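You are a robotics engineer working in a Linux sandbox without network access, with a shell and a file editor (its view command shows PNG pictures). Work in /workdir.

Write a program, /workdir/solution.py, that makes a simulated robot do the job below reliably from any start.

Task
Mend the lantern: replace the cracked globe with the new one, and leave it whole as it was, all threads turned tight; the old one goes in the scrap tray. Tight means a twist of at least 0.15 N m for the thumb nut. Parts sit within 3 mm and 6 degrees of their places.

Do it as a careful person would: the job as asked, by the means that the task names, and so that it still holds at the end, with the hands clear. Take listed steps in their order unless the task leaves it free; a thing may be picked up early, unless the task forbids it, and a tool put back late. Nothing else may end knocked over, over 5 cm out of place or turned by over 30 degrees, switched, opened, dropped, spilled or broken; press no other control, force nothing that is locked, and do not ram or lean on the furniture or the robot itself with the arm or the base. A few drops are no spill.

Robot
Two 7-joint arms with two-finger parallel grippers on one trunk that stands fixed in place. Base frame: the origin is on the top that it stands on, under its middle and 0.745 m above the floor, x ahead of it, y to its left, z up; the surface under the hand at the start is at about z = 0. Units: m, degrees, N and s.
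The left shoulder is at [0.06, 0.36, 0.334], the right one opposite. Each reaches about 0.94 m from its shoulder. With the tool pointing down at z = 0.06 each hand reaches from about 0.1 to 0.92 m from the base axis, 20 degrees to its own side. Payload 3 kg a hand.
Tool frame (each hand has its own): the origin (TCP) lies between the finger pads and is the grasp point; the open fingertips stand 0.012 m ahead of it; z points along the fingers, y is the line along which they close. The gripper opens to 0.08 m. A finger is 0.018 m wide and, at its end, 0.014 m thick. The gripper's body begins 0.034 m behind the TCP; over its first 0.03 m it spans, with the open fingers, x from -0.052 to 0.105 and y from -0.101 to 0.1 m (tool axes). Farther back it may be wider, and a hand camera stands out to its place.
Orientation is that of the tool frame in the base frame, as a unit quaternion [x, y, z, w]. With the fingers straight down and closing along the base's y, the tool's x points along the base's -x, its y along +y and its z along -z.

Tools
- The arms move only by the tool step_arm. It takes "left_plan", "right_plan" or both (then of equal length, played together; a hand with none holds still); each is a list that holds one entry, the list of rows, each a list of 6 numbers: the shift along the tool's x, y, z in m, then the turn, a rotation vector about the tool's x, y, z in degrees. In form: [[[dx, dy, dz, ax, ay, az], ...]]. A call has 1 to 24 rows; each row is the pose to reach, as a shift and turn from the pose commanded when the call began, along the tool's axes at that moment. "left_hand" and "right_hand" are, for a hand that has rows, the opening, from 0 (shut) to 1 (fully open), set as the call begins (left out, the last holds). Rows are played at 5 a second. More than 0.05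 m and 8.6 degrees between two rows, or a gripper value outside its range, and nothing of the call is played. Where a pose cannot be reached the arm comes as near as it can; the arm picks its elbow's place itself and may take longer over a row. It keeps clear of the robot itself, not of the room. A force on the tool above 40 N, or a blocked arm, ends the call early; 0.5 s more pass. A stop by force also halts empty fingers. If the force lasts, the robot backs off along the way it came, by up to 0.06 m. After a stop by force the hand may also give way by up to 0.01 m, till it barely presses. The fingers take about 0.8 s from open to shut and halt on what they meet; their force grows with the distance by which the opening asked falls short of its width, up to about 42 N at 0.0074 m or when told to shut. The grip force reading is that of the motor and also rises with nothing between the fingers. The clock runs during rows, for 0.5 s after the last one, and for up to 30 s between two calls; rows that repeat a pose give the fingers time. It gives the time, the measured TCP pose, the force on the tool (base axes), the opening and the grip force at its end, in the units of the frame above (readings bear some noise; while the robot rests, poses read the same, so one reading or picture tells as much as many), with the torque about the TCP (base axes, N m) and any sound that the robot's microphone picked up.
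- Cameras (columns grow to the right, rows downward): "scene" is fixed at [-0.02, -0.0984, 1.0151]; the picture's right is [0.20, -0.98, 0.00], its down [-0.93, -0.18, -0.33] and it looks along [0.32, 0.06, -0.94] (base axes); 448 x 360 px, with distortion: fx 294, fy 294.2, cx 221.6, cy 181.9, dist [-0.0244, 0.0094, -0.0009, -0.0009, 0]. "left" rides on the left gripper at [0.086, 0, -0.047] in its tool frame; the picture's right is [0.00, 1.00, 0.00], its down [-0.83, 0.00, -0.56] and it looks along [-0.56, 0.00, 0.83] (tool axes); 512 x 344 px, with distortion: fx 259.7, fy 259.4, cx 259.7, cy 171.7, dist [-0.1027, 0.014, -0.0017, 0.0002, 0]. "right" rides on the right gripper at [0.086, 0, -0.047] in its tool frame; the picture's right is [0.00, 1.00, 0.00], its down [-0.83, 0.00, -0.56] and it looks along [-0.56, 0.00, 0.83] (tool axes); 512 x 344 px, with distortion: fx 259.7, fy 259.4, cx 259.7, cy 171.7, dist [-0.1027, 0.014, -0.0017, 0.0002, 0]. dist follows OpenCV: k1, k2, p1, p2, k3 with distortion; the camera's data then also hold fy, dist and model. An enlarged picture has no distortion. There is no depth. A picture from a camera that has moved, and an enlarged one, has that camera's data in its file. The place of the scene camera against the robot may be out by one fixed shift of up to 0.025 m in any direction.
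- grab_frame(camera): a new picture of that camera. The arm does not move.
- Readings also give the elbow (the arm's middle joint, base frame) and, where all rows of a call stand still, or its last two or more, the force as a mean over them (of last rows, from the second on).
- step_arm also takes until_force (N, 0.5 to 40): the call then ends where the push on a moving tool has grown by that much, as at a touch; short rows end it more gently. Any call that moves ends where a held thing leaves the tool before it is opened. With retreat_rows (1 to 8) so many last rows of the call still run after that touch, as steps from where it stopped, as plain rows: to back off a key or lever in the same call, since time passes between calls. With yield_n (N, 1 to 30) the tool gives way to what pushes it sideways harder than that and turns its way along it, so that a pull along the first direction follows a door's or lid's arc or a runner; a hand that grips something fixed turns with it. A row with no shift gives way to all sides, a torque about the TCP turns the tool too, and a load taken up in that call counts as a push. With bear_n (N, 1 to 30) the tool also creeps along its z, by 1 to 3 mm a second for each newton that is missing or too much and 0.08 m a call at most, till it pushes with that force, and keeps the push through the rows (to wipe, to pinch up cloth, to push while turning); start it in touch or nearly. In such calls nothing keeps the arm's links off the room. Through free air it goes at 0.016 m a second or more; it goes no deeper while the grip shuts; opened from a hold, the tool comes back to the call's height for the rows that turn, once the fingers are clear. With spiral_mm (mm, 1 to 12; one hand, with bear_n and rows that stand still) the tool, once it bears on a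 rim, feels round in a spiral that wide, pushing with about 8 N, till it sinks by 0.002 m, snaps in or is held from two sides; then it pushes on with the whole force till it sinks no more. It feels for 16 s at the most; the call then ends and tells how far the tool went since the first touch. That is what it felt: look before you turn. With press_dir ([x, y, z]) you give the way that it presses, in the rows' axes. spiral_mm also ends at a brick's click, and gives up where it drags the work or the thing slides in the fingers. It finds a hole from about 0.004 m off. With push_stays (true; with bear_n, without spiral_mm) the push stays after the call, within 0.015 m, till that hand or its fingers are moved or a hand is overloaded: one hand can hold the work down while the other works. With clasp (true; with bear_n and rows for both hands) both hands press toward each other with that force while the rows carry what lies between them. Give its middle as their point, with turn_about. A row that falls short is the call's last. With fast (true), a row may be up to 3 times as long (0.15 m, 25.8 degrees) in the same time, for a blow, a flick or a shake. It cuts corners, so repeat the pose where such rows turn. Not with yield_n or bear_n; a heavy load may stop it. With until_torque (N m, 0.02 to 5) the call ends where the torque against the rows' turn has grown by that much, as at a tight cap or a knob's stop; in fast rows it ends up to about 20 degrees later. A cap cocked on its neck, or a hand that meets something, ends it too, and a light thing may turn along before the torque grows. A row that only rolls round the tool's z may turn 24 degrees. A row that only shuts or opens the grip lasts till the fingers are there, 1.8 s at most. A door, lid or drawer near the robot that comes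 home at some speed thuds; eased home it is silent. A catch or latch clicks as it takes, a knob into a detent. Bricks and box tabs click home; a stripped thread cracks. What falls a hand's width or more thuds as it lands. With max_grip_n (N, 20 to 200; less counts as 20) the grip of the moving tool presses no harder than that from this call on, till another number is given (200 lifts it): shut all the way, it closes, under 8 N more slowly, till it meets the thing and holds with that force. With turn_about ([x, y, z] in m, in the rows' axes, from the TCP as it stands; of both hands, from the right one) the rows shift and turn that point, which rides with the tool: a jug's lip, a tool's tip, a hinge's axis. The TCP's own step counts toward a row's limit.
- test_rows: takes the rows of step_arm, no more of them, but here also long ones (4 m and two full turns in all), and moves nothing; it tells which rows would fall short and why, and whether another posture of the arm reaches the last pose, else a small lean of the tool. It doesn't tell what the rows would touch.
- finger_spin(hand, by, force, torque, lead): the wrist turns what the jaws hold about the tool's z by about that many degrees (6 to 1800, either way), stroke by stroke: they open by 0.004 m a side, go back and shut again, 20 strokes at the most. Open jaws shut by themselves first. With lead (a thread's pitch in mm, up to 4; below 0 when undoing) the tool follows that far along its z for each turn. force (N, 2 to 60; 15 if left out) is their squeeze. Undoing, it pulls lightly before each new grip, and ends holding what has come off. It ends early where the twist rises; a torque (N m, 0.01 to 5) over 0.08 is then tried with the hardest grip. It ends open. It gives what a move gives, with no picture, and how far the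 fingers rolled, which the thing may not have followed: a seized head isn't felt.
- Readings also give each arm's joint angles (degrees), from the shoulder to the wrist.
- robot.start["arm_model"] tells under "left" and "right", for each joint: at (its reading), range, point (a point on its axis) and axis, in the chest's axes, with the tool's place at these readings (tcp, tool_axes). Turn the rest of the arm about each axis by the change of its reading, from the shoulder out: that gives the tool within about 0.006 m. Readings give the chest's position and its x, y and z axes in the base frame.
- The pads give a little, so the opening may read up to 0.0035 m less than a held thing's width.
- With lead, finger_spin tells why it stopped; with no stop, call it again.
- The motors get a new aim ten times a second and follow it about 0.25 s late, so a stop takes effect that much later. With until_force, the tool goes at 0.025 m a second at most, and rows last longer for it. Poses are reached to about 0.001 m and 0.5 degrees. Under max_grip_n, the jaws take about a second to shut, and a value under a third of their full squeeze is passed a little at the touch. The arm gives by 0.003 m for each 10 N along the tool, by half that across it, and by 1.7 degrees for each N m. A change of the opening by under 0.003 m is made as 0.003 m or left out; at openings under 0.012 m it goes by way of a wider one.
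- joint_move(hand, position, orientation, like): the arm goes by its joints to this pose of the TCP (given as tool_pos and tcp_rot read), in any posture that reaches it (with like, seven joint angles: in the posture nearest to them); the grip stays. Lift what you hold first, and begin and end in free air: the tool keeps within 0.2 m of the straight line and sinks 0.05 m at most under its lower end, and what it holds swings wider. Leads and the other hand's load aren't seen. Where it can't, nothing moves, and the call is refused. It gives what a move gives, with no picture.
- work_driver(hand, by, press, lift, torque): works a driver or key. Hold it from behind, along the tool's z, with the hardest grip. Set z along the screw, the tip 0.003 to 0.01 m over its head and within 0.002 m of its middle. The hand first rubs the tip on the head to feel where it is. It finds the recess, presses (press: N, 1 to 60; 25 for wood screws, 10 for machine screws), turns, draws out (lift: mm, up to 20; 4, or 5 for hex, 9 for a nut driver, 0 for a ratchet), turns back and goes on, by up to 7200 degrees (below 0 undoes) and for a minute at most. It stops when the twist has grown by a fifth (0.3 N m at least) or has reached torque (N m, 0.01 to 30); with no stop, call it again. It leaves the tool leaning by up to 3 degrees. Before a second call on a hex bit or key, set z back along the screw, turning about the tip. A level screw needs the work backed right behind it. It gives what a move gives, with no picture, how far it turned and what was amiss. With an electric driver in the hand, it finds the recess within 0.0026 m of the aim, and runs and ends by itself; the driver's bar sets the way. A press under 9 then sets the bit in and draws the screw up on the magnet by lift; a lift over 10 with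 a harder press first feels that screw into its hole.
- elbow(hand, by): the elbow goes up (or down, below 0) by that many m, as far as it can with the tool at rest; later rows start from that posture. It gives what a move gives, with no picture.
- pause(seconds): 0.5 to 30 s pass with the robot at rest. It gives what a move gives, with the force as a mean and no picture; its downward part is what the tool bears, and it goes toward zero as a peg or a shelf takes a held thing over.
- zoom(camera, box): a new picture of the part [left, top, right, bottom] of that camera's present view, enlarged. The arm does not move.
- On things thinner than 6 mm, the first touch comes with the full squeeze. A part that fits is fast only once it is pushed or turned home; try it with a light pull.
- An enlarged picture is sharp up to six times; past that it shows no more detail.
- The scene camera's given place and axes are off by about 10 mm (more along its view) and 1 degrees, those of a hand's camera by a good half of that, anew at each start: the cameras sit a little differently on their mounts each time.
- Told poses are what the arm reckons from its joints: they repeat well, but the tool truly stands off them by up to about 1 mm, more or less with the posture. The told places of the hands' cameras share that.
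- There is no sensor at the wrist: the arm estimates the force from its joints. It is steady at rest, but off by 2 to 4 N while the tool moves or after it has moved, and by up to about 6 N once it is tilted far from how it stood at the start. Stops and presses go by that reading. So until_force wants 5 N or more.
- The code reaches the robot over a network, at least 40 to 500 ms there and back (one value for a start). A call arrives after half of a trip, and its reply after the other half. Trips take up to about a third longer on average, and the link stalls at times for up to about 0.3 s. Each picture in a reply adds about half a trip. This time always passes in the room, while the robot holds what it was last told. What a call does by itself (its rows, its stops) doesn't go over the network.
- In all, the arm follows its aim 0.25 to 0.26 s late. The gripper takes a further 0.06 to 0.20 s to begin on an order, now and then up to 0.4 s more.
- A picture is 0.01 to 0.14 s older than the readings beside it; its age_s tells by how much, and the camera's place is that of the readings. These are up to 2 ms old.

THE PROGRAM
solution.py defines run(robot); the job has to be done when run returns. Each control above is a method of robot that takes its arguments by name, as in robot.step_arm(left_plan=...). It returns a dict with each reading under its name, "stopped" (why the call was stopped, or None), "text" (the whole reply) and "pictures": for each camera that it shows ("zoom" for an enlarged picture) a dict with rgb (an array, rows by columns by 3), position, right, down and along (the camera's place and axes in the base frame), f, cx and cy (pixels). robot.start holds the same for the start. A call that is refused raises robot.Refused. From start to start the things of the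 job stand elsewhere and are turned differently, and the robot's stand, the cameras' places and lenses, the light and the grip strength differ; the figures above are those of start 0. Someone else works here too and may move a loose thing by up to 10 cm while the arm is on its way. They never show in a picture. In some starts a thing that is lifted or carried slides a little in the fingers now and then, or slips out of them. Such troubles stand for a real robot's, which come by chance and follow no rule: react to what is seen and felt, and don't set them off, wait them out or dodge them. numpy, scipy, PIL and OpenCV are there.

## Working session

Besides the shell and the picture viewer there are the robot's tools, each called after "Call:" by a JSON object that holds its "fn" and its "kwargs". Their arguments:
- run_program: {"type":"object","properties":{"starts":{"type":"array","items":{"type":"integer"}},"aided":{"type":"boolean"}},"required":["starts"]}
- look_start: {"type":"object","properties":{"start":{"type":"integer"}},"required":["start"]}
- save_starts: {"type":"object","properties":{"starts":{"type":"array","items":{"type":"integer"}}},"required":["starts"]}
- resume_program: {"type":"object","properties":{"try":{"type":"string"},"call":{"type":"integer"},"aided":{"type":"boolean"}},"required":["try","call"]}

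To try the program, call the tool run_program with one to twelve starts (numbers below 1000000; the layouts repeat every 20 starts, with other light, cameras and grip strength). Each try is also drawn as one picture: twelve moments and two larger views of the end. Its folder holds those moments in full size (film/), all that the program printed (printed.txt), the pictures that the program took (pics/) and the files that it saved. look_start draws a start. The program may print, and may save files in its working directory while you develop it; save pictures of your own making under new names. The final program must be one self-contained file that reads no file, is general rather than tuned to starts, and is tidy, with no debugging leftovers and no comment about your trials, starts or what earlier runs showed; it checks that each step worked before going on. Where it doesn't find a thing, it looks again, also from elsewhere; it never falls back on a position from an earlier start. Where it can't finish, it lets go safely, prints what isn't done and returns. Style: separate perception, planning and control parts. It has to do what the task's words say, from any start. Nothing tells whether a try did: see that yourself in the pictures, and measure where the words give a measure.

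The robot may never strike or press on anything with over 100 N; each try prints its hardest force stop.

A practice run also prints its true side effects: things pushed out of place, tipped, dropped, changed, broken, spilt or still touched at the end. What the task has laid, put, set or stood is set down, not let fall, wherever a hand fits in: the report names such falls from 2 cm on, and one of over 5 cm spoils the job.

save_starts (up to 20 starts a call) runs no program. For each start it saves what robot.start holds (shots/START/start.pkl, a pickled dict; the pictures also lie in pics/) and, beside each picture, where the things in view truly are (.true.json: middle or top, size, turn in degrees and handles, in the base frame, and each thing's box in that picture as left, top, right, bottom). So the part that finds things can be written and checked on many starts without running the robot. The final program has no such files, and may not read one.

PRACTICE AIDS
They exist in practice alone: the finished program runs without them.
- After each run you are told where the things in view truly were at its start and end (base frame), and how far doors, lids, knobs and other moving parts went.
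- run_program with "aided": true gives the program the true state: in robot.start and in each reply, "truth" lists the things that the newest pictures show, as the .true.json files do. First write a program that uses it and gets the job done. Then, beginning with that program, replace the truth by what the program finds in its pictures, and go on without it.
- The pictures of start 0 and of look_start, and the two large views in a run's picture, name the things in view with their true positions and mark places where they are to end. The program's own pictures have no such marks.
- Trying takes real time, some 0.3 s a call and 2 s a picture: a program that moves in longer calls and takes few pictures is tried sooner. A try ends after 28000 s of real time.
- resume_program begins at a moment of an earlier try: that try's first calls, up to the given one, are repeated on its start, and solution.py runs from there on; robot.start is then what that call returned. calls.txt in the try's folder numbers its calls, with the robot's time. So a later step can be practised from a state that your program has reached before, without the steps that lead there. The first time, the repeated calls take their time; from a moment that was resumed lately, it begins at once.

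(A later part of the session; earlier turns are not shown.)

```bash
cd /workdir; sed -n 120,690p solution.py
```

```text
class View:
    """One picture with the place of its camera, which rides on a tool (the carrier) whose fingers are gap apart."""

    def __init__(self, picture, carrier, mount, gap):
        self.rgb = np.asarray(picture["rgb"], np.float32)
        self.height, self.width = self.rgb.shape[:2]
        self.focal = np.array([picture["f"], picture.get("fy", picture["f"])], float)
        self.middle = np.array([picture["cx"], picture["cy"]], float)
        self.dist = np.array(picture.get("dist", np.zeros(5)), float)
        self.carrier = carrier
        self.smooth = cv2.GaussianBlur(self.rgb, (0, 0), 0.7)
        self.place(mount)
        self.clear = np.ones((self.height, self.width), np.uint8)
        for side in (-1, 1):
            for part in FINGER_PARTS:
                corners = [[x * half, side * (gap / 2 + y), z] for z, half, ys in part for x in (-1, 1) for y in ys]
                self.block(carrier.carry(corners))

    def block(self, corners):
        """Leaves out the part of the picture that a convex thing covers."""
        cv2.fillConvexPoly(self.clear, cv2.convexHull(self.project(corners).round().astype(np.int32)), 0)

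    def place(self, mount):
        self.origin, self.axes = self.carrier @ mount

    def project(self, points):
        local = (np.asarray(points) - self.origin) @ self.axes
        flat = np.clip(local[..., :2] / np.maximum(local[..., 2:], 1e-3), -1.7, 1.7)
        x, y = flat[..., 0], flat[..., 1]
        k1, k2, p1, p2, k3 = self.dist
        r2 = x * x + y * y
        gain = 1 + r2 * (k1 + r2 * (k2 + r2 * k3))
        bent = np.stack([x * gain + 2 * p1 * x * y + p2 * (r2 + 2 * x * x),
                         y * gain + p1 * (r2 + 2 * y * y) + 2 * p2 * x * y], -1)
        return self.middle + self.focal * bent

    def holds(self, pixels, margin=2):
        u, v = pixels[..., 0], pixels[..., 1]
        inside = (u > margin) & (u < self.width - 1 - margin) & (v > margin) & (v < self.height - 1 - margin)
        return inside & (self.clear[np.where(inside, v, 0).astype(int), np.where(inside, u, 0).astype(int)] > 0)

    def sample(self, pixels, image=None):
        pixels = pixels.astype(np.float32)
        return cv2.remap(self.rgb if image is None else image, pixels[..., 0], pixels[..., 1],
                         cv2.INTER_LINEAR, borderMode=cv2.BORDER_REPLICATE)

    def pixel_size(self, point):
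        return float((point - self.origin) @ self.axes[:, 2] / self.focal[0])


def edge_field(rgb, seen):
    """Edges as (cos, sin) of twice their normal's angle; the length is near 1 at clear edges of any contrast."""
    logs = cv2.GaussianBlur(np.log(rgb + 12), (0, 0), 0.9)
    gx, gy = cv2.Sobel(logs, cv2.CV_32F, 1, 0) / 8, cv2.Sobel(logs, cv2.CV_32F, 0, 1) / 8
    weight = cv2.erode(seen.astype(np.uint8), np.ones((5, 5), np.uint8)) / ((gx * gx + gy * gy).sum(-1) + 0.0015)
    return np.dstack([(gx * gx - gy * gy).sum(-1) * weight, (2 * gx * gy).sum(-1) * weight])


class Plan:
    """A view redrawn as from straight above, true to scale for all that lies at height z."""

    def __init__(self, view, xy, z, reach, cell):
        steps = np.arange(-round(reach / cell), round(reach / cell) + 1) * cell
        self.cell = cell
        self.points = np.stack(np.broadcast_arrays(xy[0] + steps[None, :], xy[1] + steps[:, None], z), -1)
        pixels = view.project(self.points)
        blur = 0.4 * cell / max(view.pixel_size(at(xy, z)), 1e-5)
        self.rgb = view.sample(pixels, cv2.GaussianBlur(view.rgb, (0, 0), min(blur, 6)) if blur > 0.6 else None)
        self.seen = view.holds(pixels)
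        self.edges = edge_field(self.rgb, self.seen)

    def ring_score(self, radius):
        """For each cell, how well edges follow a circle round it: about 0.8 for a whole clean one."""
        radius = radius / self.cell
        y, x = np.mgrid[-int(radius + 3):int(radius + 3) + 1, -int(radius + 3):int(radius + 3) + 1].astype(np.float32)
        distance = np.hypot(x, y) + 1e-6
        kernel = np.exp(-0.5 * ((distance - radius) / 0.7) ** 2)
        kernel /= kernel.sum() * distance ** 2
        return (cv2.filter2D(self.edges[..., 0], -1, kernel * (x * x - y * y), borderType=cv2.BORDER_CONSTANT)
                + cv2.filter2D(self.edges[..., 1], -1, kernel * 2 * x * y, borderType=cv2.BORDER_CONSTANT))

    def peaks(self, score, count=1, apart=0.01):
        """The best places of a score map, as (score, point)."""
        size = 2 * int(apart / self.cell / 2) + 1
        rows, columns = np.nonzero(score >= ndimage.maximum_filter(score, max(size, 3)))
        order = np.argsort(-score[rows, columns])[:count]
        return [(float(score[rows[i], columns[i]]), self.points[rows[i], columns[i]].copy()) for i in order]


class Shape:
    """A rigid thing in its own frame.

    rings: level circular edges (x, z, radius), or arcs (x, z, radius, from, to).
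    bodies: turned parts (x, [(z, radius), ...]), which hide what lies behind them and show their outlines.
    lines: straight edges (start, end).
    """

    def __init__(self, rings=(), bodies=(), lines=(), spacing=0.001):
        self.rings, self.profiles, points, tangents = list(rings), list(bodies), [], []
        for x, z, radius, *arc in rings:
            first, last = np.radians(arc or (0, 360))
            angles = np.linspace(first, last, round((last - first) * np.clip(radius / spacing, 4, 20)), endpoint=False)
            points.append(np.c_[x + radius * np.cos(angles), radius * np.sin(angles), 0 * angles + z])
            tangents.append(np.c_[-np.sin(angles), np.cos(angles), 0 * angles])
        for start, end in np.array(lines):
            points.append(np.linspace(start, end, round(length(end - start) / spacing)))
            tangents.append(0 * points[-1] + (end - start) / length(end - start))
        self.points, self.tangents = np.concatenate(points), np.concatenate(tangents)
        self.bodies = [(np.array([x, 0, 0]), *np.array(profile).T) for x, profile in bodies]
        self.spacing = spacing

    def outline(self, eye):
        """Points and tangents of the edges that an eye at this place faces."""
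        points, tangents = [self.points], [self.tangents]
        for foot, heights, radii in self.bodies:
            z = np.arange(heights[0] + self.spacing, heights[-1] - self.spacing / 2, self.spacing)
            radius = np.interp(z, heights, radii)
            slope = (np.interp(z + 1e-5, heights, radii) - radius) / 1e-5
            cosine = (radius + slope * (eye[2] - z)) / (length((eye - foot)[:2]) + 1e-9)
            z, radius, slope, cosine = (values[np.abs(cosine) < 0.95] for values in (z, radius, slope, cosine))
            for side in (-1, 1):
                angles = math.radians(bearing(eye - foot)) + side * np.arccos(cosine)
                points.append(foot + np.c_[radius * np.cos(angles), radius * np.sin(angles), z])
                along = np.cross(np.c_[np.cos(angles), np.sin(angles), -slope], eye - points[-1])
                tangents.append(along / np.linalg.norm(along, axis=1, keepdims=True))
        return np.concatenate(points), np.concatenate(tangents)

    def hides(self, points, eye, margin=-0.0004):
        """Which of the points lie behind one of the bodies."""
        hidden = np.zeros(len(points), bool)
        for foot, heights, radii in self.bodies:
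            z = np.linspace(heights[0] + 0.0003, heights[-1] - 0.0003, 3 + round((heights[-1] - heights[0]) / 0.003))
            part = (z - points[:, 2:]) / (eye[2] - points[:, 2:])
            crossing = (points - foot)[:, None, :2] + part[..., None] * (eye - points)[:, None, :2]
            hidden |= ((np.linalg.norm(crossing, axis=-1) < np.interp(z, heights, radii) + margin) & (part > 0)).any(1)
        return hidden


class Sighting:
    """A shape's pose, fitted to the edges in one view.

    spread: how far the pose may be out, as shifts along and turns about the axes of frame.
    covers: things (shape, pose in this shape's frame) that hide parts of it.
    """

    def __init__(self, view, shape, pose, spread, frame=np.eye(3), covers=()):
        self.view, self.shape, self.pose, self.frame, self.covers = view, shape, pose, frame, covers
        self.spread, self.support = np.array(spread, float), 0.0

    @property
    def position(self):
        return self.pose.position

    @property
    def good(self):
        return self.support > 0.55

    @property
    def distinct(self):
        """Whether its edges stand out from the picture's grain."""
        view = self.view
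        before, after = (view.sample((self.edges + side * self.normals)[None], view.smooth) for side in (-1, 1))
        steps = [np.median(np.linalg.norm(step, axis=-1)) for step in (after - before, view.smooth[:, 2:] - view.smooth[:, :-2])]
        return steps[0] > 3 * steps[1]

    def outline(self, pose):
        """The points of the shape's visible edges, in its own frame, with their normals in the picture."""
        eye = pose.inverse().carry(self.view.origin)
        points, tangents = self.shape.outline(eye)
        hidden = self.shape.hides(points, eye)
        for shape, place in self.covers:
            inverse = place.inverse()
            hidden |= shape.hides(inverse.carry(points), inverse.carry(eye), 0.0012)
        points, tangents = points[~hidden], tangents[~hidden]
        along = self.view.project(pose.carry(points + 1e-4 * tangents)) - self.view.project(pose.carry(points))
        return points, along[:, ::-1] * [1, -1] / (np.linalg.norm(along, axis=1, keepdims=True) + 1e-9)

    def search(self, reach, steps):
        """Tries all changes of the pose on a grid, and keeps the one whose outline lies best on edges."""
        view = self.view
        ranges = [step * np.arange(-round(far / step), round(far / step) + 1) for far, step in zip(reach, steps)]
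        shifts = np.array(list(itertools.product(*ranges[:3]))) @ self.frame.T
        blur = max(0.5, 0.35 * steps[0] / view.pixel_size(self.position))
        field = cv2.GaussianBlur(edge_field(view.rgb, view.clear), (0, 0), blur)
        field[[0, -1]] = field[:, [0, -1]] = 0
        found = []
        for turn in itertools.product(*ranges[3:]):
            pose = self.pose.changed(np.r_[0, 0, 0, turn], self.frame)
            points, normals = self.outline(pose)
            every = 1 + len(points) // 200
            points, (nx, ny) = points[::every], normals[::every].T
            edges = view.sample(view.project(pose.carry(points) + shifts[:, None]), field)
            scores = (edges * np.c_[nx * nx - ny * ny, 2 * nx * ny]).sum(-1).mean(-1)
            found.append((scores.max(), Pose(pose.position + shifts[scores.argmax()], pose.axes)))
        self.pose = max(found, key=lambda item: item[0])[1]
        return self

    def home_in(self, reach, rise, turn):
        """Searches on finer and finer grids of place, height and yaw."""
        finest = max(1.5 * self.view.pixel_size(self.position), 0.0006)
        step = None
        while step != finest:
            step = max(finest, reach / 10)
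            angle = math.degrees(step / POSTS[0])
            self.search((reach, reach, rise, 0, 0, turn), (step, step, 2.5 * step, 1, 1, angle))
            reach, rise, turn = 2 * step, min(rise, 2.5 * step), min(turn, 2 * angle)

    def match(self, span):
        """Pairs each point of the outline with the best edge within span pixels. Returns how many are in view."""
        points, normals = self.outline(self.pose)
        pixels = self.view.project(self.pose.carry(points))
        seen = self.view.holds(pixels, span + 1)
        if seen.sum() < 20:
            self.points, self.normals, self.edges = points[:0], normals[:0], pixels[:0]
            return 0
        points, normals, pixels = points[seen], normals[seen], pixels[seen]
        steps = np.arange(-span - 1.5, span + 1.51, 0.25)
        profile = self.view.sample(pixels[:, None] + normals[:, None] * steps[None, :, None], self.view.smooth)
        slope = 4 * np.linalg.norm(ndimage.gaussian_filter1d(profile, 2.0, axis=1, order=1, mode="nearest"), axis=-1)
        slope, steps = slope[:, 6:-6], steps[6:-6]
        before, peak, after = slope[:, :-2], slope[:, 1:-1], slope[:, 2:]
        merit = peak * ((peak > before) & (peak >= after) & (peak > 1.5)) * np.exp(-(steps[1:-1] / span) ** 2)
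        best = np.arange(len(points)), merit.argmax(1)
        shift = steps[1:-1][best[1]] + 0.125 * (before - after)[best] / np.minimum((before - 2 * peak + after)[best], -1e-6)
        found = merit[best] > 0
        self.points, self.normals, self.edges = points[found], normals[found], (pixels + normals * shift[:, None])[found]
        return len(points)

    def errors(self, pose):
        """By how many pixels the outline misses its edges at a pose."""
        return ((self.view.project(pose.carry(self.points)) - self.edges) * self.normals).sum(1)

    def fit(self):
        start, change, self.support = self.pose, np.zeros(6), 0.0
        wide = [span for span in (16, 8) if span * self.view.pixel_size(self.position) < 0.0013]
        for span in wide + [4, 2.5, 1.5]:
            count = self.match(span)
            if len(self.points) < 20:
                return self
            for _ in range(4):
                errors = self.errors(start.changed(change * self.spread, self.frame))
                slopes = np.stack([self.errors(start.changed((change + nudge) * self.spread, self.frame)) - errors
                                   for nudge in 0.01 * np.eye(6)], 1) / 0.01
                weighted = slopes.T / (1 + (errors / (0.2 * span)) ** 2)
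                change -= np.linalg.solve(weighted @ slopes + np.eye(6), weighted @ errors + change)
            self.pose = start.changed(change * self.spread, self.frame)
        self.support = float(np.sum(np.abs(self.errors(self.pose)) < 0.7) / count)
        return self


class Mount:
    """How a hand camera truly sits on its tool."""

    SPREAD = np.array([0.006, 0.006, 0.01, 0.6, 0.6, 0.6])

    def __init__(self, told):
        self.told, self.error, self.proven = told, np.zeros(6), False

    def pose(self, error=None):
        return self.told.changed(self.error if error is None else error, self.told.axes)

    def learn(self, sightings, guess):
        """Fits the mount to sightings of a thing that stands on the table. Returns its pose and the worst view's misfit."""
        spread = np.r_[self.SPREAD, 0.05, 0.05, 0.0001, 0.02, 0.02, 5.0]

        def misses(p):
            pose, result = guess.changed(p[6:], np.eye(3)), []
            for sighting in sightings:
                sighting.view.place(self.pose(p[:6]))
                result.append(sighting.errors(pose) * sighting.view.pixel_size(pose.position))
            return result

        def cost(p, softness):
            return np.r_[softness * np.arcsinh(np.concatenate(misses(p * spread)) / softness) / 0.001, p]

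        values = np.r_[self.error, np.zeros(6)] / spread
        for softness in (0.003, 0.0003):
            values = least_squares(cost, values, args=(softness,), max_nfev=20).x
< truncated lines 280-298 >
..._RADIUS), (-0.002, KNOB_RADIUS), (0, 0.009)])]
    + [(x, [(-0.036, 0.011), (-0.031, 0.011)]) for x in POSTS],
    lines=[((x * 0.034, y, -0.031), (x * 0.04, y, -0.031)) for x in (-1, 1) for y in (-0.0089, 0.0089)])
HOOD_UNDERSIDE = Shape(
    rings=[(x, 0, 0.011, outward - 130, outward + 130) for x, outward in zip(POSTS, (0, 180))] + [(x, 0, 0.0036) for x in POSTS]
    + [(0, 0, DOME_RADIUS, first, first + 140) for first in (20, 200)] + [(0, 0.005, 0.0221)],
    bodies=[(0, [(0, 0.0221), (0.005, 0.0221)])], spacing=0.0015)
BASE_SHAPE = Shape(
    rings=[(0, 0.0592, 0.033), (0, 0.0592, 0.0303), (0, 0.0473, 0.0595)]
    + [(x, z, radius) for x in POSTS for z, radius in ((0.127, 0.0059), (STUD_TOP, 0.002))],
    bodies=[(x, [(low, radius), (high, radius)])
            for x in POSTS for low, high, radius in ((0.056, 0.127, 0.0059), (0.127, 0.1385, 0.003))])


class Kind(NamedTuple):
    """What parts of one kind share."""
    shape: Shape
    height: float
    radius: float       # of its footprint
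    width: float        # between the fingers that hold it
    grip: float         # TCP over its top when it is held
    opening: float
    squeeze: float      # N
    hover: float        # over its place on the lantern while it is lined up
    round: bool


NUT = Kind(NUT_SHAPE, NUT_HEIGHT, NUT_RADIUS, 0.024, 0.001, 0.036, 200, 0.016, True)
UPTURNED_NUT = NUT._replace(height=NUT_WHEEL, grip=0.0045)    # its top is then the face that the boss stands on
HOOD = Kind(HOOD_SHAPE, HOOD_HEIGHT, 0.059, 0.021, -0.003, 0.04, 200, 0.03, False)
GLOBE = Kind(GLOBE_SHAPE, GLOBE_HEIGHT, GLOBE_RADIUS, 0.056, -0.011, 0.074, 20, 0.02, True)


class Part:
    """A part of the lantern, with what is known of it."""

    def __init__(self, name, kind, material, x, top):
        self.name, self.kind, self.shape, self.material = name, kind, kind.shape, material
        self.seat = np.array([x, 0, top])   # its top's place on the lantern
        self.rise = 0.0                     # of a nut, up its thread
        self.twist = 0.0                    # the most that a nut has taken while it was tightened
        self.pose = None                    # where it stands while it is loose
        self.lying = None                   # its pose when it has fallen over (of a hood: its underside's)
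        self.in_hand = None                 # its pose in the tool's frame while it is held
        self.yaw = None                     # of the tool that set it down

    @property
    def on_edge(self):
        """Whether it is a hood that has fallen over, and has to be held by an ear."""
        return self.kind is HOOD and self.lying is not None

    def count(self, turn):
        """Follows a nut up its thread by some degrees."""
        self.rise = float(np.clip(self.rise + THREAD_PITCH * turn / 360, 0, THREAD_LENGTH))

    def hull(self, pose, margin=0.003):
        """Points round all of it."""
        return pose.carry(np.concatenate([circle(-UP * z, self.kind.radius + margin) for z in (-0.002, self.kind.height + 0.002)]))


class Lantern:
    """The base, with the parts that are on it."""

    name = "lantern"

    def __init__(self, parts):
        self.pose, self.parts = None, list(parts)

    def place(self, part):
        return self.pose @ upright(part.seat + UP * part.rise)

    def model(self, kinds=(NUT,)):
        """The base as one shape with the parts of some kinds; and the other parts, which have play, as covers."""
        rings, bodies, covers = list(BASE_SHAPE.rings), list(BASE_SHAPE.profiles), []
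        for part in self.parts:
            x, _, top = part.seat + UP * part.rise
            if part.kind in kinds:
                rings += [(x + aside, top + z, *rest) for aside, z, *rest in part.shape.rings]
                bodies += [(x + aside, [(top + z, radius) for z, radius in profile]) for aside, profile in part.shape.profiles]
            else:
                covers.append((part.shape, upright(part.seat)))
        return Shape(rings, bodies), covers


def ramp(values, zero, one):
    return np.clip((values - zero) / (one - zero), 0, 1)


def table_colour(views):
    """The colour of the table's wood, which fills most of what a camera sees near the robot."""
    plans = [Plan(view, view.origin, 0.0, 0.2, 0.005) for view in views]
    logs = np.log(np.concatenate([plan.rgb[plan.seen] for plan in plans]) + 6)
    warmth = logs[:, 0] - logs[:, 2]
    return np.median(logs[warmth > np.median(warmth)], 0)


def materials(rgb, wood):
    """For each pixel, from 0 to 1, how much it looks like each material. Colours count against the wood's."""
    logs = np.log(cv2.GaussianBlur(rgb, (0, 0), 0.8) + 6) - wood.astype(np.float32)
    warm, green, light = logs[..., 0] - logs[..., 2], logs[..., 1] - logs[..., 0], logs.mean(-1)
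    paint = ramp(green, 0.27, 0.38)
    grey, dark = ramp(warm, -0.2, -0.31) * (1 - paint), ramp(light, -0.35, -0.6)
    return {"paint": paint, "brass": ramp(warm, 0.25, 0.5), "yellow": ramp(warm + green, 0.17, 0.3),
            "grey": grey, "black": grey * dark, "white": grey * (1 - dark),
            "floor": ramp(warm, -0.34, -0.26) * ramp(warm, 0.3, 0.2) * ramp(light, -0.95, -0.75) * (1 - paint)}


class Survey:
    """What several views from above show of the table, on one grid."""

    CELL = 0.004

    def __init__(self, views, wood):
        self.views, self.materials = views, [materials(view.rgb, wood) for view in views]
        self.grid = np.stack(np.meshgrid(np.arange(-0.05, 0.7, self.CELL), np.arange(-0.72, 0.72, self.CELL)), -1)

    def layers(self, material, z):
        """For each view: the material that lies behind each cell at height z, and whether the cell is in view."""
        points = np.dstack([self.grid, np.full(self.grid.shape[:2], z)])
        for view, found in zip(self.views, self.materials):
            pixels = view.project(points)
            seen = view.holds(pixels).astype(np.float32)
            yield view.sample(pixels, found[material]) * seen, seen

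    def share(self, material, z, outer, inner=0.0):
        """The material's share of a disc or ring round each cell, as a mean over the views."""
        steps = np.arange(-round(outer / self.CELL), round(outer / self.CELL) + 1) * self.CELL
        distance = np.hypot(steps[:, None], steps[None, :])
        kernel = ((distance <= outer) & (distance >= inner)).astype(np.float32)
        amount, seen = map(sum, zip(*self.layers(material, z)))
        return cv2.filter2D(amount, -1, kernel) / np.maximum(cv2.filter2D(seen, -1, kernel), kernel.sum())

    def best(self, score, least, apart=0.06, count=3):
        rows, columns = np.nonzero((score >= ndimage.maximum_filter(score, int(2 * apart / self.CELL))) & (score > least))
        order = np.argsort(-score[rows, columns])[:count]
        return [self.grid[rows[i], columns[i]] for i in order]

    def nearest(self, xy):
        return min(self.views, key=lambda view: length(view.origin[:2] - xy))

    def lanterns(self):
        """Likely places of the lantern, the best first: a green disc with bare table round it."""
        return self.best(self.share("paint", 0.04, TANK_RADIUS) * self.share("floor", 0.04, 0.095, 0.07), 0.1)

    def white_globes(self):
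        """Likely places of an upright white globe: a white column with a round rim on top."""
        white = np.minimum(self.share("white", 0.07, GLOBE_RADIUS), self.share("white", 0.035, GLOBE_RADIUS))
        found = []
        for xy in self.best(white * self.share("floor", 0.05, 0.06, 0.042), 0.2, 0.035, 60):
            top = at(xy, GLOBE_HEIGHT)
            plan = Plan(self.nearest(xy), xy, GLOBE_HEIGHT, 0.055, 0.001)
            rim = [np.minimum(plan.ring_score(k * GLOBE_RADIUS), plan.ring_score(k * GLOBE_BORE)) for k in (0.96, 1, 1.04)]
            found += plan.peaks(np.max(rim, 0) * (np.linalg.norm(plan.points - top, axis=-1) < 0.02))
        return [point[:2] for score, point in sorted(found, key=lambda item: -item[0]) if score > 0.65]

    def scrap_tray(self):
        """The black tray's middle and the bearing of its long side, or None."""
        amount, seen = map(sum, zip(*self.layers("black", SCRAP_RIM * 0.7)))
        black = (amount > 0.5 * np.maximum(seen, 1)).astype(np.uint8)
        black = cv2.morphologyEx(black, cv2.MORPH_OPEN, np.ones((3, 3), np.uint8))
        found = []
        for outline in cv2.findContours(black, cv2.RETR_EXTERNAL, cv2.CHAIN_APPROX_SIMPLE)[0]:
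            middle, sides, angle = cv2.minAreaRect(outline)
            misfit = np.abs(np.sort(sides)[::-1] * self.CELL - SCRAP_SIZE).max()
            if misfit < 0.03 and cv2.contourArea(cv2.convexHull(outline)) > 0.75 * sides[0] * sides[1]:
                found.append((misfit, self.grid[0, 0] + self.CELL * np.array(middle), angle + 90 * (sides[1] > sides[0])))
        return min(found, key=lambda item: item[0])[1:] if found else None

    def blobs(self, material, z, radius, least):
        """Likely places of a small thing of one material."""
        alone = 1 - self.share(material, z, 3.2 * radius, 2.4 * radius)
        return self.best(self.share(material, z, radius) * alone, least, 0.03, 8)

    def stand_room(self):
        """For each cell, how far off the foot of the leaflet's stand is: the white that covers the far table."""
        votes = np.zeros(self.grid.shape[:2])
        for amount, seen in self.layers("white", 0.0):
            white = cv2.morphologyEx((amount > 0.6).astype(np.uint8), cv2.MORPH_OPEN, np.ones((2, 2), np.uint8))
            covered = np.zeros_like(white)
            for outline in cv2.findContours(white, cv2.RETR_EXTERNAL, cv2.CHAIN_APPROX_SIMPLE)[0]:
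                if cv2.contourArea(outline) * self.CELL ** 2 > 0.0015 and self.grid[0, outline[..., 0].max(), 0] > 0.55:
                    cv2.fillConvexPoly(covered, cv2.convexHull(outline), 1)
            votes += np.where(covered, 1, -seen)
        return self.CELL * ndimage.distance_transform_edt(votes <= 0)

    def even_room(self):
        """For each cell, how far the bare and even surface reaches round it."""
        points = np.dstack([self.grid, np.zeros(self.grid.shape[:2])])
        even, nearness = np.zeros(points.shape[:2], bool), np.full(points.shape[:2], np.inf)
        for view, found in zip(self.views, self.materials):
            pixels, distance = view.project(points), np.linalg.norm(points - view.origin, axis=-1)
            better = view.holds(pixels) & (distance < nearness)
            bare = (view.sample(pixels, unevenness(view)) < 1) & (view.sample(pixels, found["floor"]) > 0.5)
            even[better], nearness[better] = bare[better], distance[better]
        return self.CELL * ndimage.distance_transform_edt(even)

    def read(self, image, xy):
        """A map's values at places on the table."""
        cells = np.round((np.asarray(xy) - self.grid[0, 0]) / self.CELL).astype(int)
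        return image[np.clip(cells[..., 1], 0, image.shape[0] - 1), np.clip(cells[..., 0], 0, image.shape[1] - 1)]


def unevenness(view):
    """Above 1 at the edges of things on the table, below 1 for wood grain and soft shadows."""
    millimetre = 0.001 / view.pixel_size(view.origin + view.axes[:, 2] * view.origin[2])
    light = np.log(view.rgb.mean(-1) + 6)
    return np.abs(cv2.GaussianBlur(light, (0, 0), 2.7 * millimetre) - cv2.GaussianBlur(light, (0, 0), 8 * millimetre)) / 0.04


def share_of(view, wood, material, centre, radius):
    """A material's share of what the view shows of a level disc; None where it shows less than half of it."""
    plan = Plan(view, centre, centre[2], radius, 0.002)
    disc = np.linalg.norm(plan.points - centre, axis=-1) <= radius
    seen = disc & plan.seen
    return float(materials(plan.rgb, wood)[material][seen].mean()) if seen.sum() > 0.5 * disc.sum() else None


def shows_boss(view, top):
    """Whether a loose nut lies upside down: its top is plain, but the other face has a boss round the bore."""
    plan = Plan(view, top, top[2], 0.014, 0.00025)
    light, radius = np.log(plan.rgb[..., :2] + 12), np.linalg.norm(plan.points - top, axis=-1)
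    detail = np.abs(cv2.GaussianBlur(light, (0, 0), 1.5) - cv2.GaussianBlur(light, (0, 0), 3.0)).mean(-1)
    ring = plan.seen & (radius > 0.0055) & (radius < 0.0098)
    return np.mean(detail[ring] > 0.025) > 0.05


def sight(view, shape, guess, reach, rise=0.0, turn=0.0, lean=0.15, covers=()):
    """Finds a thing at rest whose place may be out by reach, its height by rise and its yaw by turn."""
    spread = (0.003, 0.003, max(rise, 0.0004), lean, lean, 3.0 if turn else 0.0)
    found = []
    for share in (0, 0.4, 1):
        sighting = Sighting(view, shape, guess, spread, covers=covers)
        if share:
            sighting.home_in(share * reach, share * rise, share * turn)
        found.append(sighting.fit())
        if sighting.support > 0.85:
            break
    return max(found, key=lambda sighting: sighting.support)


def sight_lying(view, kind, xy):
    """Finds a part that has fallen over near xy, whichever way it points."""
    if kind is HOOD:
        middle = at(xy, DOME_RADIUS * math.sin(math.radians(HOOD_SLANT)) + TRAY_FLOOR / 4)
        guesses = [Pose(middle, rotation([0, HOOD_SLANT, 0]) @ rotation([0, 0, 90 + roll])) for roll in range(-28, 29, 7)]
        found = [sight(view, HOOD_UNDERSIDE, guess, 0.03, 0.001, 180, 2.0) for guess in guesses]
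    else:
        shape, period = (GLOBE_SHAPE, 180) if kind is GLOBE else (NUT_SIDE, 360)
        end = Pose(np.array([kind.height / 2, 0, 0]), rotation([0, 90, 0]))
        guesses = [upright(at(xy, kind.radius + TRAY_FLOOR / 2), yaw) @ end for yaw in range(0, period, 20)]
        found = [sight(view, shape, guess, 0.025, 0.001, 10, 0.5) for guess in guesses]
    return max(found, key=lambda sighting: sighting.support)


def sight_held(view, part):
    """Finds a part between the fingers; it may have slid, turned, and swung about the line along which they close."""
    spin = 0 if part.kind.round else 1
    spread, steps = (0.002, 0.0005, 0.003, 0.3, 3.0, 3.0 * spin), (0.001, 1, 0.0007, 1, 1.5, 1.5)
    found = []
    for searches in ([], [(0, 0, 0.014, 0, 0, 24 * spin)], [(0.006, 0, 0.01, 0, 12, 0), (0.002, 0, 0.002, 0, 0, 12 * spin)]):
        sighting = Sighting(view, part.shape, view.carrier @ part.in_hand, spread, view.carrier.axes)
        for reach in searches:
            sighting.search(reach, steps)
        found.append((sighting.fit().support - 0.03 * len(searches), sighting))
    return max(found, key=lambda item: item[0])[1]


# ======================================================================================
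# Planning
# ======================================================================================

CLEAR = 0.2                             # TCP height at which empty fingers pass over the lantern
NEAR_REACH, FAR_REACH = 0.29, 0.83      # from an arm's shoulder, with the fingers down
WRIST_RANGE, WRIST_LENGTH = (-205.0, 115.0), 0.21
```

```bash
cd /workdir; cp solution.py candidate_062.py
```

```text
(no output)
```

Call:
{"fn": "run_program", "kwargs": {"starts": [456,457,458,459,460,461,462,463,464,465,466,467]}}

```text
start 456: the program ran to its end; ended at 1420 s after 964 calls; force stops 0; side effects: none; picture: runs/062_start456/film.png
truly, at the start (base frame, m): lantern base middle [0.254, -0.038, 0.071], turned -134.0 degrees; new globe middle [0.272, 0.168, 0.042], turned 31.0 degrees; lantern hood middle [0.254, -0.038, 0.143], turned -134.0 degrees; thumb nut middle [0.287, -0.003, 0.139], turned -134.0 degrees; thumb nut middle [0.221, -0.073, 0.139], turned -134.0 degrees; cracked globe middle [0.254, -0.038, 0.09], turned -134.0 degrees; scrap tray top [0.293, -0.288, 0.004], turned -105.0 degrees; leaflet middle [0.549, -0.103, 0.133], turned -85.0 degrees; parts tray middle [0.272, 0.203, 0.008], turned -92.0 degrees; scrap tray middle [0.293, -0.288, 0.015], turned -105.0 degrees; folded red shorts middle [0.796, 0.307, 0.024], turned 91.0 degrees; folded grey shorts middle [0.803, 0.321, 0.008], turned 89.0 degrees
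truly, at the end (base frame, m): lantern base middle [0.248, -0.035, 0.071], turned -150.0 degrees; new globe middle [0.248, -0.035, 0.09], turned -73.0 degrees; lantern hood middle [0.249, -0.035, 0.143], turned -150.0 degrees; thumb nut middle [0.289, -0.01, 0.139], turned 34.0 degrees; thumb nut middle [0.206, -0.059, 0.139], turned 25.0 degrees; cracked globe middle [0.294, -0.286, 0.042], turned -120.0 degrees; scrap tray top [0.293, -0.288, 0.004], turned -105.0 degrees; parts tray middle [0.272, 0.203, 0.008], turned -92.0 degrees; leaflet middle [0.549, -0.103, 0.133], turned -85.0 degrees; small tier middle [0.28, -0.52, 0.013], turned -93.0 degrees
A nut is tight, at about 0.33 N m.
A nut is tight, at about 0.35 N m.
The lantern is mended.

start 457: the program ran to its end; ended at 1522 s after 959 calls; force stops 0; side effects: none; picture: runs/062_start457/film.png
truly, at the start (base frame, m): lantern base middle [0.255, -0.121, 0.071], turned -88.0 degrees; new globe middle [0.266, 0.186, 0.042], turned 21.0 degrees; lantern hood middle [0.255, -0.121, 0.143], turned -88.0 degrees; thumb nut middle [0.253, -0.073, 0.139], turned -88.0 degrees; thumb nut middle [0.257, -0.169, 0.139], turned -88.0 degrees; cracked globe middle [0.255, -0.121, 0.09], turned -88.0 degrees; scrap tray top [0.274, -0.329, 0.004], turned -90.0 degrees; leaflet middle [0.557, -0.036, 0.133], turned -94.0 degrees; scrap tray middle [0.274, -0.329, 0.015], turned -90.0 degrees
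truly, at the end (base frame, m): lantern base middle [0.25, -0.118, 0.071], turned -96.0 degrees; new globe middle [0.25, -0.118, 0.09], turned -16.0 degrees; lantern hood middle [0.251, -0.119, 0.143], turned -97.0 degrees; thumb nut middle [0.255, -0.071, 0.139], turned 86.0 degrees; thumb nut middle [0.244, -0.166, 0.139], turned 80.0 degrees; cracked globe middle [0.303, -0.317, 0.042], turned -121.0 degrees; scrap tray top [0.274, -0.329, 0.004], turned -90.0 degrees; small tier middle [0.33, -0.57, 0.013], turned -93.0 degrees; leaflet middle [0.557, -0.036, 0.133], turned -94.0 degrees; parts tray middle [0.288, 0.2, 0.008], turned -92.0 degrees
A nut is tight, at about 0.34 N m.
A nut is tight, at about 0.17 N m.
The lantern is mended.

start 458: the program ran to its end; ended at 1446 s after 952 calls; force stops 0; side effects: none; picture: runs/062_start458/film.png
truly, at the start (base frame, m): lantern base middle [0.313, 0.046, 0.071], turned -123.0 degrees; new globe middle [0.217, 0.238, 0.042], turned 54.0 degrees; lantern hood middle [0.313, 0.046, 0.143], turned -123.0 degrees; thumb nut middle [0.34, 0.086, 0.139], turned -123.0 degrees; thumb nut middle [0.287, 0.006, 0.139], turned -123.0 degrees; cracked globe middle [0.313, 0.046, 0.09], turned -123.0 degrees; scrap tray top [0.327, -0.233, 0.004], turned -54.0 degrees; leaflet middle [0.574, 0.077, 0.133], turned -90.0 degrees; blue pyjama shorts middle [0.846, -0.001, 0.034], its own corners (two of the hem, then the upper outer ends) [[0.892, -0.011, 0.001], [0.883, 0.118, 0.001], [0.779, 0.117, 0.006], [0.753, -0.031, 0.002]], the middle of its top edge [0.826, 0.075, 0.001], 18% lying open; scrap tray middle [0.327, -0.233, 0.015], turned -54.0 degrees
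truly, at the end (base frame, m): lantern base middle [0.313, 0.047, 0.071], turned -135.0 degrees; new globe middle [0.314, 0.047, 0.09], turned -22.0 degrees; lantern hood middle [0.314, 0.047, 0.143], turned -135.0 degrees; thumb nut middle [0.346, 0.081, 0.139], turned -135.0 degrees; thumb nut middle [0.279, 0.013, 0.139], turned 118.0 degrees; cracked globe middle [0.325, -0.221, 0.042], turned -121.0 degrees; scrap tray top [0.327, -0.233, 0.004], turned -54.0 degrees; scrap tray middle [0.327, -0.233, 0.015], turned -54.0 degrees; leaflet middle [0.574, 0.077, 0.133], turned -90.0 degrees
A nut is tight, at about 0.21 N m.
A nut is tight, at about 0.39 N m.
The lantern is mended.

start 459: the program ran to its end; ended at 1331 s after 925 calls; force stops 0; side effects: none; picture: runs/062_start459/film.png
truly, at the start (base frame, m): lantern base middle [0.235, -0.069, 0.071], turned -80.0 degrees; new globe middle [0.245, 0.117, 0.042], turned 27.0 degrees; lantern hood middle [0.235, -0.069, 0.143], turned -80.0 degrees; thumb nut middle [0.227, -0.022, 0.139], turned -80.0 degrees; thumb nut middle [0.243, -0.116, 0.139], turned -80.0 degrees; cracked globe middle [0.235, -0.069, 0.09], turned -80.0 degrees; scrap tray top [0.31, -0.263, 0.004], turned -103.0 degrees; leaflet middle [0.586, -0.136, 0.133], turned -86.0 degrees; scrap tray middle [0.31, -0.263, 0.015], turned -103.0 degrees; small tier middle [0.33, -0.57, 0.013], turned -93.0 degrees; blue pyjama shorts middle [0.846, -0.101, 0.034], its own corners (two of the hem, then the upper outer ends) [[0.892, -0.111, 0.001], [0.883, 0.018, 0.001], [0.779, 0.017, 0.006], [0.753, -0.131, 0.002]], the middle of its top edge [0.826, -0.025, 0.001], 18% lying open
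truly, at the end (base frame, m): lantern base middle [0.233, -0.069, 0.071], turned -86.0 degrees; new globe middle [0.234, -0.069, 0.09], turned 1.0 degrees; lantern hood middle [0.234, -0.069, 0.143], turned -86.0 degrees; thumb nut middle [0.23, -0.021, 0.139], turned 96.0 degrees; thumb nut middle [0.237, -0.117, 0.139], turned 94.0 degrees; cracked globe middle [0.309, -0.266, 0.042], turned -120.0 degrees; scrap tray top [0.31, -0.263, 0.004], turned -103.0 degrees; small tier middle [0.33, -0.57, 0.013], turned -93.0 degrees; parts tray middle [0.273, 0.19, 0.008], turned -82.0 degrees
A nut is tight, at about 0.31 N m.
A nut is tight, at about 0.31 N m.
The lantern is mended.

start 460: the program ran to its end; ended at 1388 s after 916 calls; force stops 0; side effects: none; picture: runs/062_start460/film.png
truly, at the start (base frame, m): lantern base middle [0.147, -0.097, 0.071], turned -145.0 degrees; new globe middle [0.246, 0.237, 0.042], turned 124.0 degrees; lantern hood middle [0.147, -0.097, 0.143], turned -145.0 degrees; thumb nut middle [0.187, -0.069, 0.139], turned -145.0 degrees; thumb nut middle [0.108, -0.124, 0.139], turned -145.0 degrees; scrap tray top [0.305, -0.3, 0.004], turned -107.0 degrees; leaflet middle [0.579, -0.187, 0.133], turned -80.0 degrees; scrap tray middle [0.305, -0.3, 0.015], turned -107.0 degrees; small tier middle [0.33, -0.57, 0.013], turned -93.0 degrees
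truly, at the end (base frame, m): lantern base middle [0.145, -0.103, 0.071], turned -154.0 degrees; new globe middle [0.146, -0.104, 0.09], turned -103.0 degrees; lantern hood middle [0.146, -0.103, 0.143], turned -154.0 degrees; thumb nut middle [0.188, -0.082, 0.139], turned 33.0 degrees; thumb nut middle [0.102, -0.125, 0.139], turned 23.0 degrees; cracked globe middle [0.306, -0.289, 0.042], turned -120.0 degrees; scrap tray top [0.305, -0.3, 0.004], turned -107.0 degrees; small tier middle [0.33, -0.57, 0.013], turned -93.0 degrees; parts tray middle [0.316, 0.195, 0.008], turned -95.0 degrees
A nut is tight, at about 0.29 N m.
A nut is tight, at about 0.42 N m.
The lantern is mended.

start 461: the program ran to its end; ended at 1349 s after 904 calls; force stops 0; side effects: none; picture: runs/062_start461/film.png
truly, at the start (base frame, m): lantern base middle [0.145, 0.04, 0.071], turned -111.0 degrees; new globe middle [0.342, 0.221, 0.042], turned -135.0 degrees; lantern hood middle [0.145, 0.04, 0.143], turned -111.0 degrees; thumb nut middle [0.162, 0.085, 0.139], turned -111.0 degrees; thumb nut middle [0.127, -0.005, 0.139], turned -111.0 degrees; cracked globe middle [0.145, 0.04, 0.09], turned -111.0 degrees; scrap tray top [0.246, -0.189, 0.004], turned -63.0 degrees; leaflet middle [0.573, 0.054, 0.133], turned -89.0 degrees; parts tray middle [0.307, 0.268, 0.008], turned -86.0 degrees
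truly, at the end (base frame, m): lantern base middle [0.145, 0.04, 0.071], turned -108.0 degrees; new globe middle [0.145, 0.04, 0.09], turned 177.0 degrees; lantern hood middle [0.145, 0.041, 0.143], turned -108.0 degrees; thumb nut middle [0.16, 0.086, 0.139], turned 122.0 degrees; thumb nut middle [0.13, -0.005, 0.139], turned 80.0 degrees; cracked globe middle [0.243, -0.194, 0.042], turned -121.0 degrees; scrap tray top [0.246, -0.189, 0.004], turned -63.0 degrees; scrap tray middle [0.246, -0.189, 0.015], turned -63.0 degrees; leaflet middle [0.573, 0.054, 0.133], turned -89.0 degrees
A nut is tight, at about 0.39 N m.
A nut is tight, at about 0.48 N m.
The lantern is mended.

start 462: the program ran to its end; ended at 1540 s after 956 calls; force stops 0; side effects: none; picture: runs/062_start462/film.png
truly, at the start (base frame, m): lantern base middle [0.382, 0.002, 0.071], turned -80.0 degrees; new globe middle [0.211, 0.204, 0.042], turned 73.0 degrees; lantern hood middle [0.382, 0.002, 0.143], turned -80.0 degrees; thumb nut middle [0.373, 0.049, 0.139], turned -80.0 degrees; thumb nut middle [0.39, -0.045, 0.139], turned -80.0 degrees; cracked globe middle [0.382, 0.002, 0.09], turned -80.0 degrees; scrap tray top [0.328, -0.2, 0.004], turned -75.0 degrees; leaflet middle [0.575, 0.03, 0.133], turned -90.0 degrees; scrap tray middle [0.328, -0.2, 0.015], turned -75.0 degrees; parts tray middle [0.303, 0.265, 0.008], turned -86.0 degrees; folded red shorts middle [0.846, 0.357, 0.024], turned 91.0 degrees; small tier middle [0.33, -0.47, 0.013], turned -93.0 degrees; folded grey shorts middle [0.853, 0.371, 0.008], turned 89.0 degrees
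truly, at the end (base frame, m): lantern base middle [0.374, -0.004, 0.071], turned -94.0 degrees; new globe middle [0.375, -0.004, 0.09], turned 40.0 degrees; lantern hood middle [0.375, -0.004, 0.143], turned -94.0 degrees; thumb nut middle [0.377, 0.044, 0.139], turned 107.0 degrees; thumb nut middle [0.371, -0.051, 0.139], turned 130.0 degrees; cracked globe middle [0.337, -0.205, 0.042], turned -120.0 degrees; scrap tray top [0.328, -0.2, 0.004], turned -75.0 degrees; scrap tray middle [0.328, -0.2, 0.015], turned -75.0 degrees; leaflet middle [0.575, 0.03, 0.133], turned -90.0 degrees
Trouble: the hood is not where it just was
A nut is tight, at about 0.32 N m.
A nut is tight, at about 0.39 N m.
The lantern is mended.

start 463: the program ran to its end; ended at 1548 s after 871 calls; force stops 0; side effects: none; picture: runs/062_start463/film.png
truly, at the start (base frame, m): lantern base middle [0.194, -0.117, 0.071], turned -170.0 degrees; new globe middle [0.227, 0.069, 0.042], turned -150.0 degrees; lantern hood middle [0.194, -0.117, 0.143], turned -170.0 degrees; thumb nut middle [0.241, -0.108, 0.139], turned -170.0 degrees; thumb nut middle [0.146, -0.125, 0.139], turned -170.0 degrees; cracked globe middle [0.194, -0.117, 0.09], turned -170.0 degrees; scrap tray top [0.246, -0.327, 0.004], turned -83.0 degrees; leaflet middle [0.575, -0.146, 0.133], turned -98.0 degrees; small tier middle [0.33, -0.57, 0.013], turned -93.0 degrees; scrap tray middle [0.246, -0.327, 0.015], turned -83.0 degrees
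truly, at the end (base frame, m): lantern base middle [0.192, -0.112, 0.071], turned 180.0 degrees; new globe middle [0.192, -0.112, 0.09], turned 149.0 degrees; lantern hood middle [0.192, -0.112, 0.143], turned 180.0 degrees; thumb nut middle [0.24, -0.112, 0.139], turned -1.0 degrees; thumb nut middle [0.144, -0.112, 0.139], turned 2.0 degrees; cracked globe middle [0.267, -0.333, 0.042], turned -120.0 degrees; scrap tray top [0.246, -0.327, 0.004], turned -83.0 degrees; small tier middle [0.33, -0.57, 0.013], turned -93.0 degrees; parts tray middle [0.255, 0.132, 0.008], turned -100.0 degrees
A nut is tight, at about 0.41 N m.
A nut is tight, at about 0.24 N m.
The lantern is mended.

start 464: the program ran to its end; ended at 1829 s after 953 calls; force stops 0; side effects: none; picture: runs/062_start464/film.png
truly, at the start (base frame, m): lantern base middle [0.206, -0.2, 0.071], turned -55.0 degrees; new globe middle [0.258, 0.1, 0.042], turned 72.0 degrees; lantern hood middle [0.206, -0.2, 0.143], turned -55.0 degrees; thumb nut middle [0.179, -0.161, 0.139], turned -55.0 degrees; thumb nut middle [0.233, -0.24, 0.139], turned -55.0 degrees; cracked globe middle [0.206, -0.2, 0.09], turned -55.0 degrees; scrap tray top [0.291, -0.405, 0.004], turned -105.0 degrees; leaflet middle [0.537, -0.245, 0.133], turned -83.0 degrees; scrap tray middle [0.291, -0.405, 0.015], turned -105.0 degrees; small tier middle [0.33, -0.67, 0.013], turned -93.0 degrees
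truly, at the end (base frame, m): lantern base middle [0.208, -0.199, 0.071], turned -57.0 degrees; new globe middle [0.208, -0.199, 0.09], turned -103.0 degrees; lantern hood middle [0.207, -0.2, 0.143], turned -58.0 degrees; thumb nut middle [0.182, -0.159, 0.139], turned 123.0 degrees; thumb nut middle [0.234, -0.24, 0.139], turned 121.0 degrees; cracked globe middle [0.32, -0.388, 0.042], turned -120.0 degrees; scrap tray top [0.291, -0.405, 0.004], turned -105.0 degrees; small tier middle [0.33, -0.67, 0.013], turned -93.0 degrees; parts tray middle [0.243, 0.104, 0.008], turned -99.0 degrees
Trouble: the new globe slipped out of the fingers
Trouble: the new globe slipped out of the fingers
A nut is tight, at about 0.42 N m.
A nut is tight, at about 0.34 N m.
The lantern is mended.

start 465: the program ran to its end; ended at 1451 s after 927 calls; force stops 0; side effects: none; picture: runs/062_start465/film.png
truly, at the start (base frame, m): lantern base middle [0.355, -0.013, 0.071], turned -60.0 degrees; new globe middle [0.343, 0.171, 0.042], turned 151.0 degrees; lantern hood middle [0.355, -0.013, 0.143], turned -60.0 degrees; thumb nut middle [0.331, 0.028, 0.139], turned -60.0 degrees; thumb nut middle [0.379, -0.055, 0.139], turned -60.0 degrees; cracked globe middle [0.355, -0.013, 0.09], turned -60.0 degrees; scrap tray top [0.28, -0.227, 0.004], turned -72.0 degrees; leaflet middle [0.575, 0.03, 0.133], turned -90.0 degrees; parts tray middle [0.316, 0.253, 0.008], turned -93.0 degrees; small tier middle [0.33, -0.47, 0.013], turned -93.0 degrees; scrap tray middle [0.28, -0.227, 0.015], turned -72.0 degrees; folded red shorts middle [0.846, 0.357, 0.024], turned 91.0 degrees
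truly, at the end (base frame, m): lantern base middle [0.358, -0.016, 0.071], turned -59.0 degrees; new globe middle [0.358, -0.016, 0.09], turned 176.0 degrees; lantern hood middle [0.358, -0.016, 0.143], turned -59.0 degrees; thumb nut middle [0.333, 0.025, 0.139], turned 128.0 degrees; thumb nut middle [0.382, -0.057, 0.139], turned -85.0 degrees; cracked globe middle [0.28, -0.225, 0.042], turned -121.0 degrees; scrap tray top [0.28, -0.227, 0.004], turned -72.0 degrees; leaflet middle [0.575, 0.03, 0.133], turned -90.0 degrees; parts tray middle [0.316, 0.253, 0.008], turned -93.0 degrees
Trouble: the thumb nut slipped out of the fingers
Trouble: the new globe slipped out of the fingers
A nut is tight, at about 0.43 N m.
A nut is tight, at about 0.41 N m.
The lantern is mended.

start 466: the program ran to its end; ended at 1520 s after 945 calls; force stops 0; side effects: none; picture: runs/062_start466/film.png
truly, at the start (base frame, m): lantern base middle [0.31, -0.005, 0.071], turned -47.0 degrees; new globe middle [0.225, 0.221, 0.042], turned 135.0 degrees; lantern hood middle [0.31, -0.005, 0.143], turned -47.0 degrees; thumb nut middle [0.278, 0.03, 0.139], turned -47.0 degrees; thumb nut middle [0.343, -0.04, 0.139], turned -47.0 degrees; cracked globe middle [0.31, -0.005, 0.09], turned -47.0 degrees; scrap tray top [0.336, -0.206, 0.004], turned -99.0 degrees; leaflet middle [0.575, 0.03, 0.133], turned -90.0 degrees; parts tray middle [0.327, 0.242, 0.008], turned -90.0 degrees; scrap tray middle [0.336, -0.206, 0.015], turned -99.0 degrees
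truly, at the end (base frame, m): lantern base middle [0.306, 0.002, 0.071], turned -54.0 degrees; new globe middle [0.306, 0.002, 0.09], turned 140.0 degrees; lantern hood middle [0.306, 0.002, 0.143], turned -54.0 degrees; thumb nut middle [0.278, 0.04, 0.139], turned 138.0 degrees; thumb nut middle [0.334, -0.037, 0.139], turned 116.0 degrees; cracked globe middle [0.333, -0.214, 0.042], turned -120.0 degrees; scrap tray top [0.336, -0.206, 0.004], turned -99.0 degrees; leaflet middle [0.575, 0.03, 0.133], turned -90.0 degrees; parts tray middle [0.327, 0.242, 0.008], turned -90.0 degrees
A nut is tight, at about 0.28 N m.
A nut is tight, at about 0.35 N m.
The lantern is mended.

start 467: the program ran to its end; ended at 1358 s after 933 calls; force stops 0; side effects: none; picture: runs/062_start467/film.png
truly, at the start (base frame, m): lantern base middle [0.224, 0.066, 0.071], turned -127.0 degrees; new globe middle [0.239, 0.301, 0.042], turned -155.0 degrees; lantern hood middle [0.224, 0.066, 0.143], turned -127.0 degrees; thumb nut middle [0.253, 0.105, 0.139], turned -127.0 degrees; thumb nut middle [0.195, 0.028, 0.139], turned -127.0 degrees; cracked globe middle [0.224, 0.066, 0.09], turned -127.0 degrees; scrap tray top [0.257, -0.166, 0.004], turned -114.0 degrees; leaflet middle [0.547, 0.077, 0.133], turned -90.0 degrees
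truly, at the end (base frame, m): lantern base middle [0.215, 0.065, 0.071], turned -139.0 degrees; new globe middle [0.215, 0.066, 0.09], turned 127.0 degrees; lantern hood middle [0.215, 0.066, 0.143], turned -139.0 degrees; thumb nut middle [0.251, 0.097, 0.139], turned -145.0 degrees; thumb nut middle [0.179, 0.034, 0.139], turned 40.0 degrees; cracked globe middle [0.258, -0.163, 0.042], turned -119.0 degrees; scrap tray top [0.257, -0.166, 0.004], turned -114.0 degrees; leaflet middle [0.547, 0.077, 0.133], turned -90.0 degrees
A nut is tight, at about 0.38 N m.
A nut is tight, at about 0.28 N m.
The lantern is mended.
```

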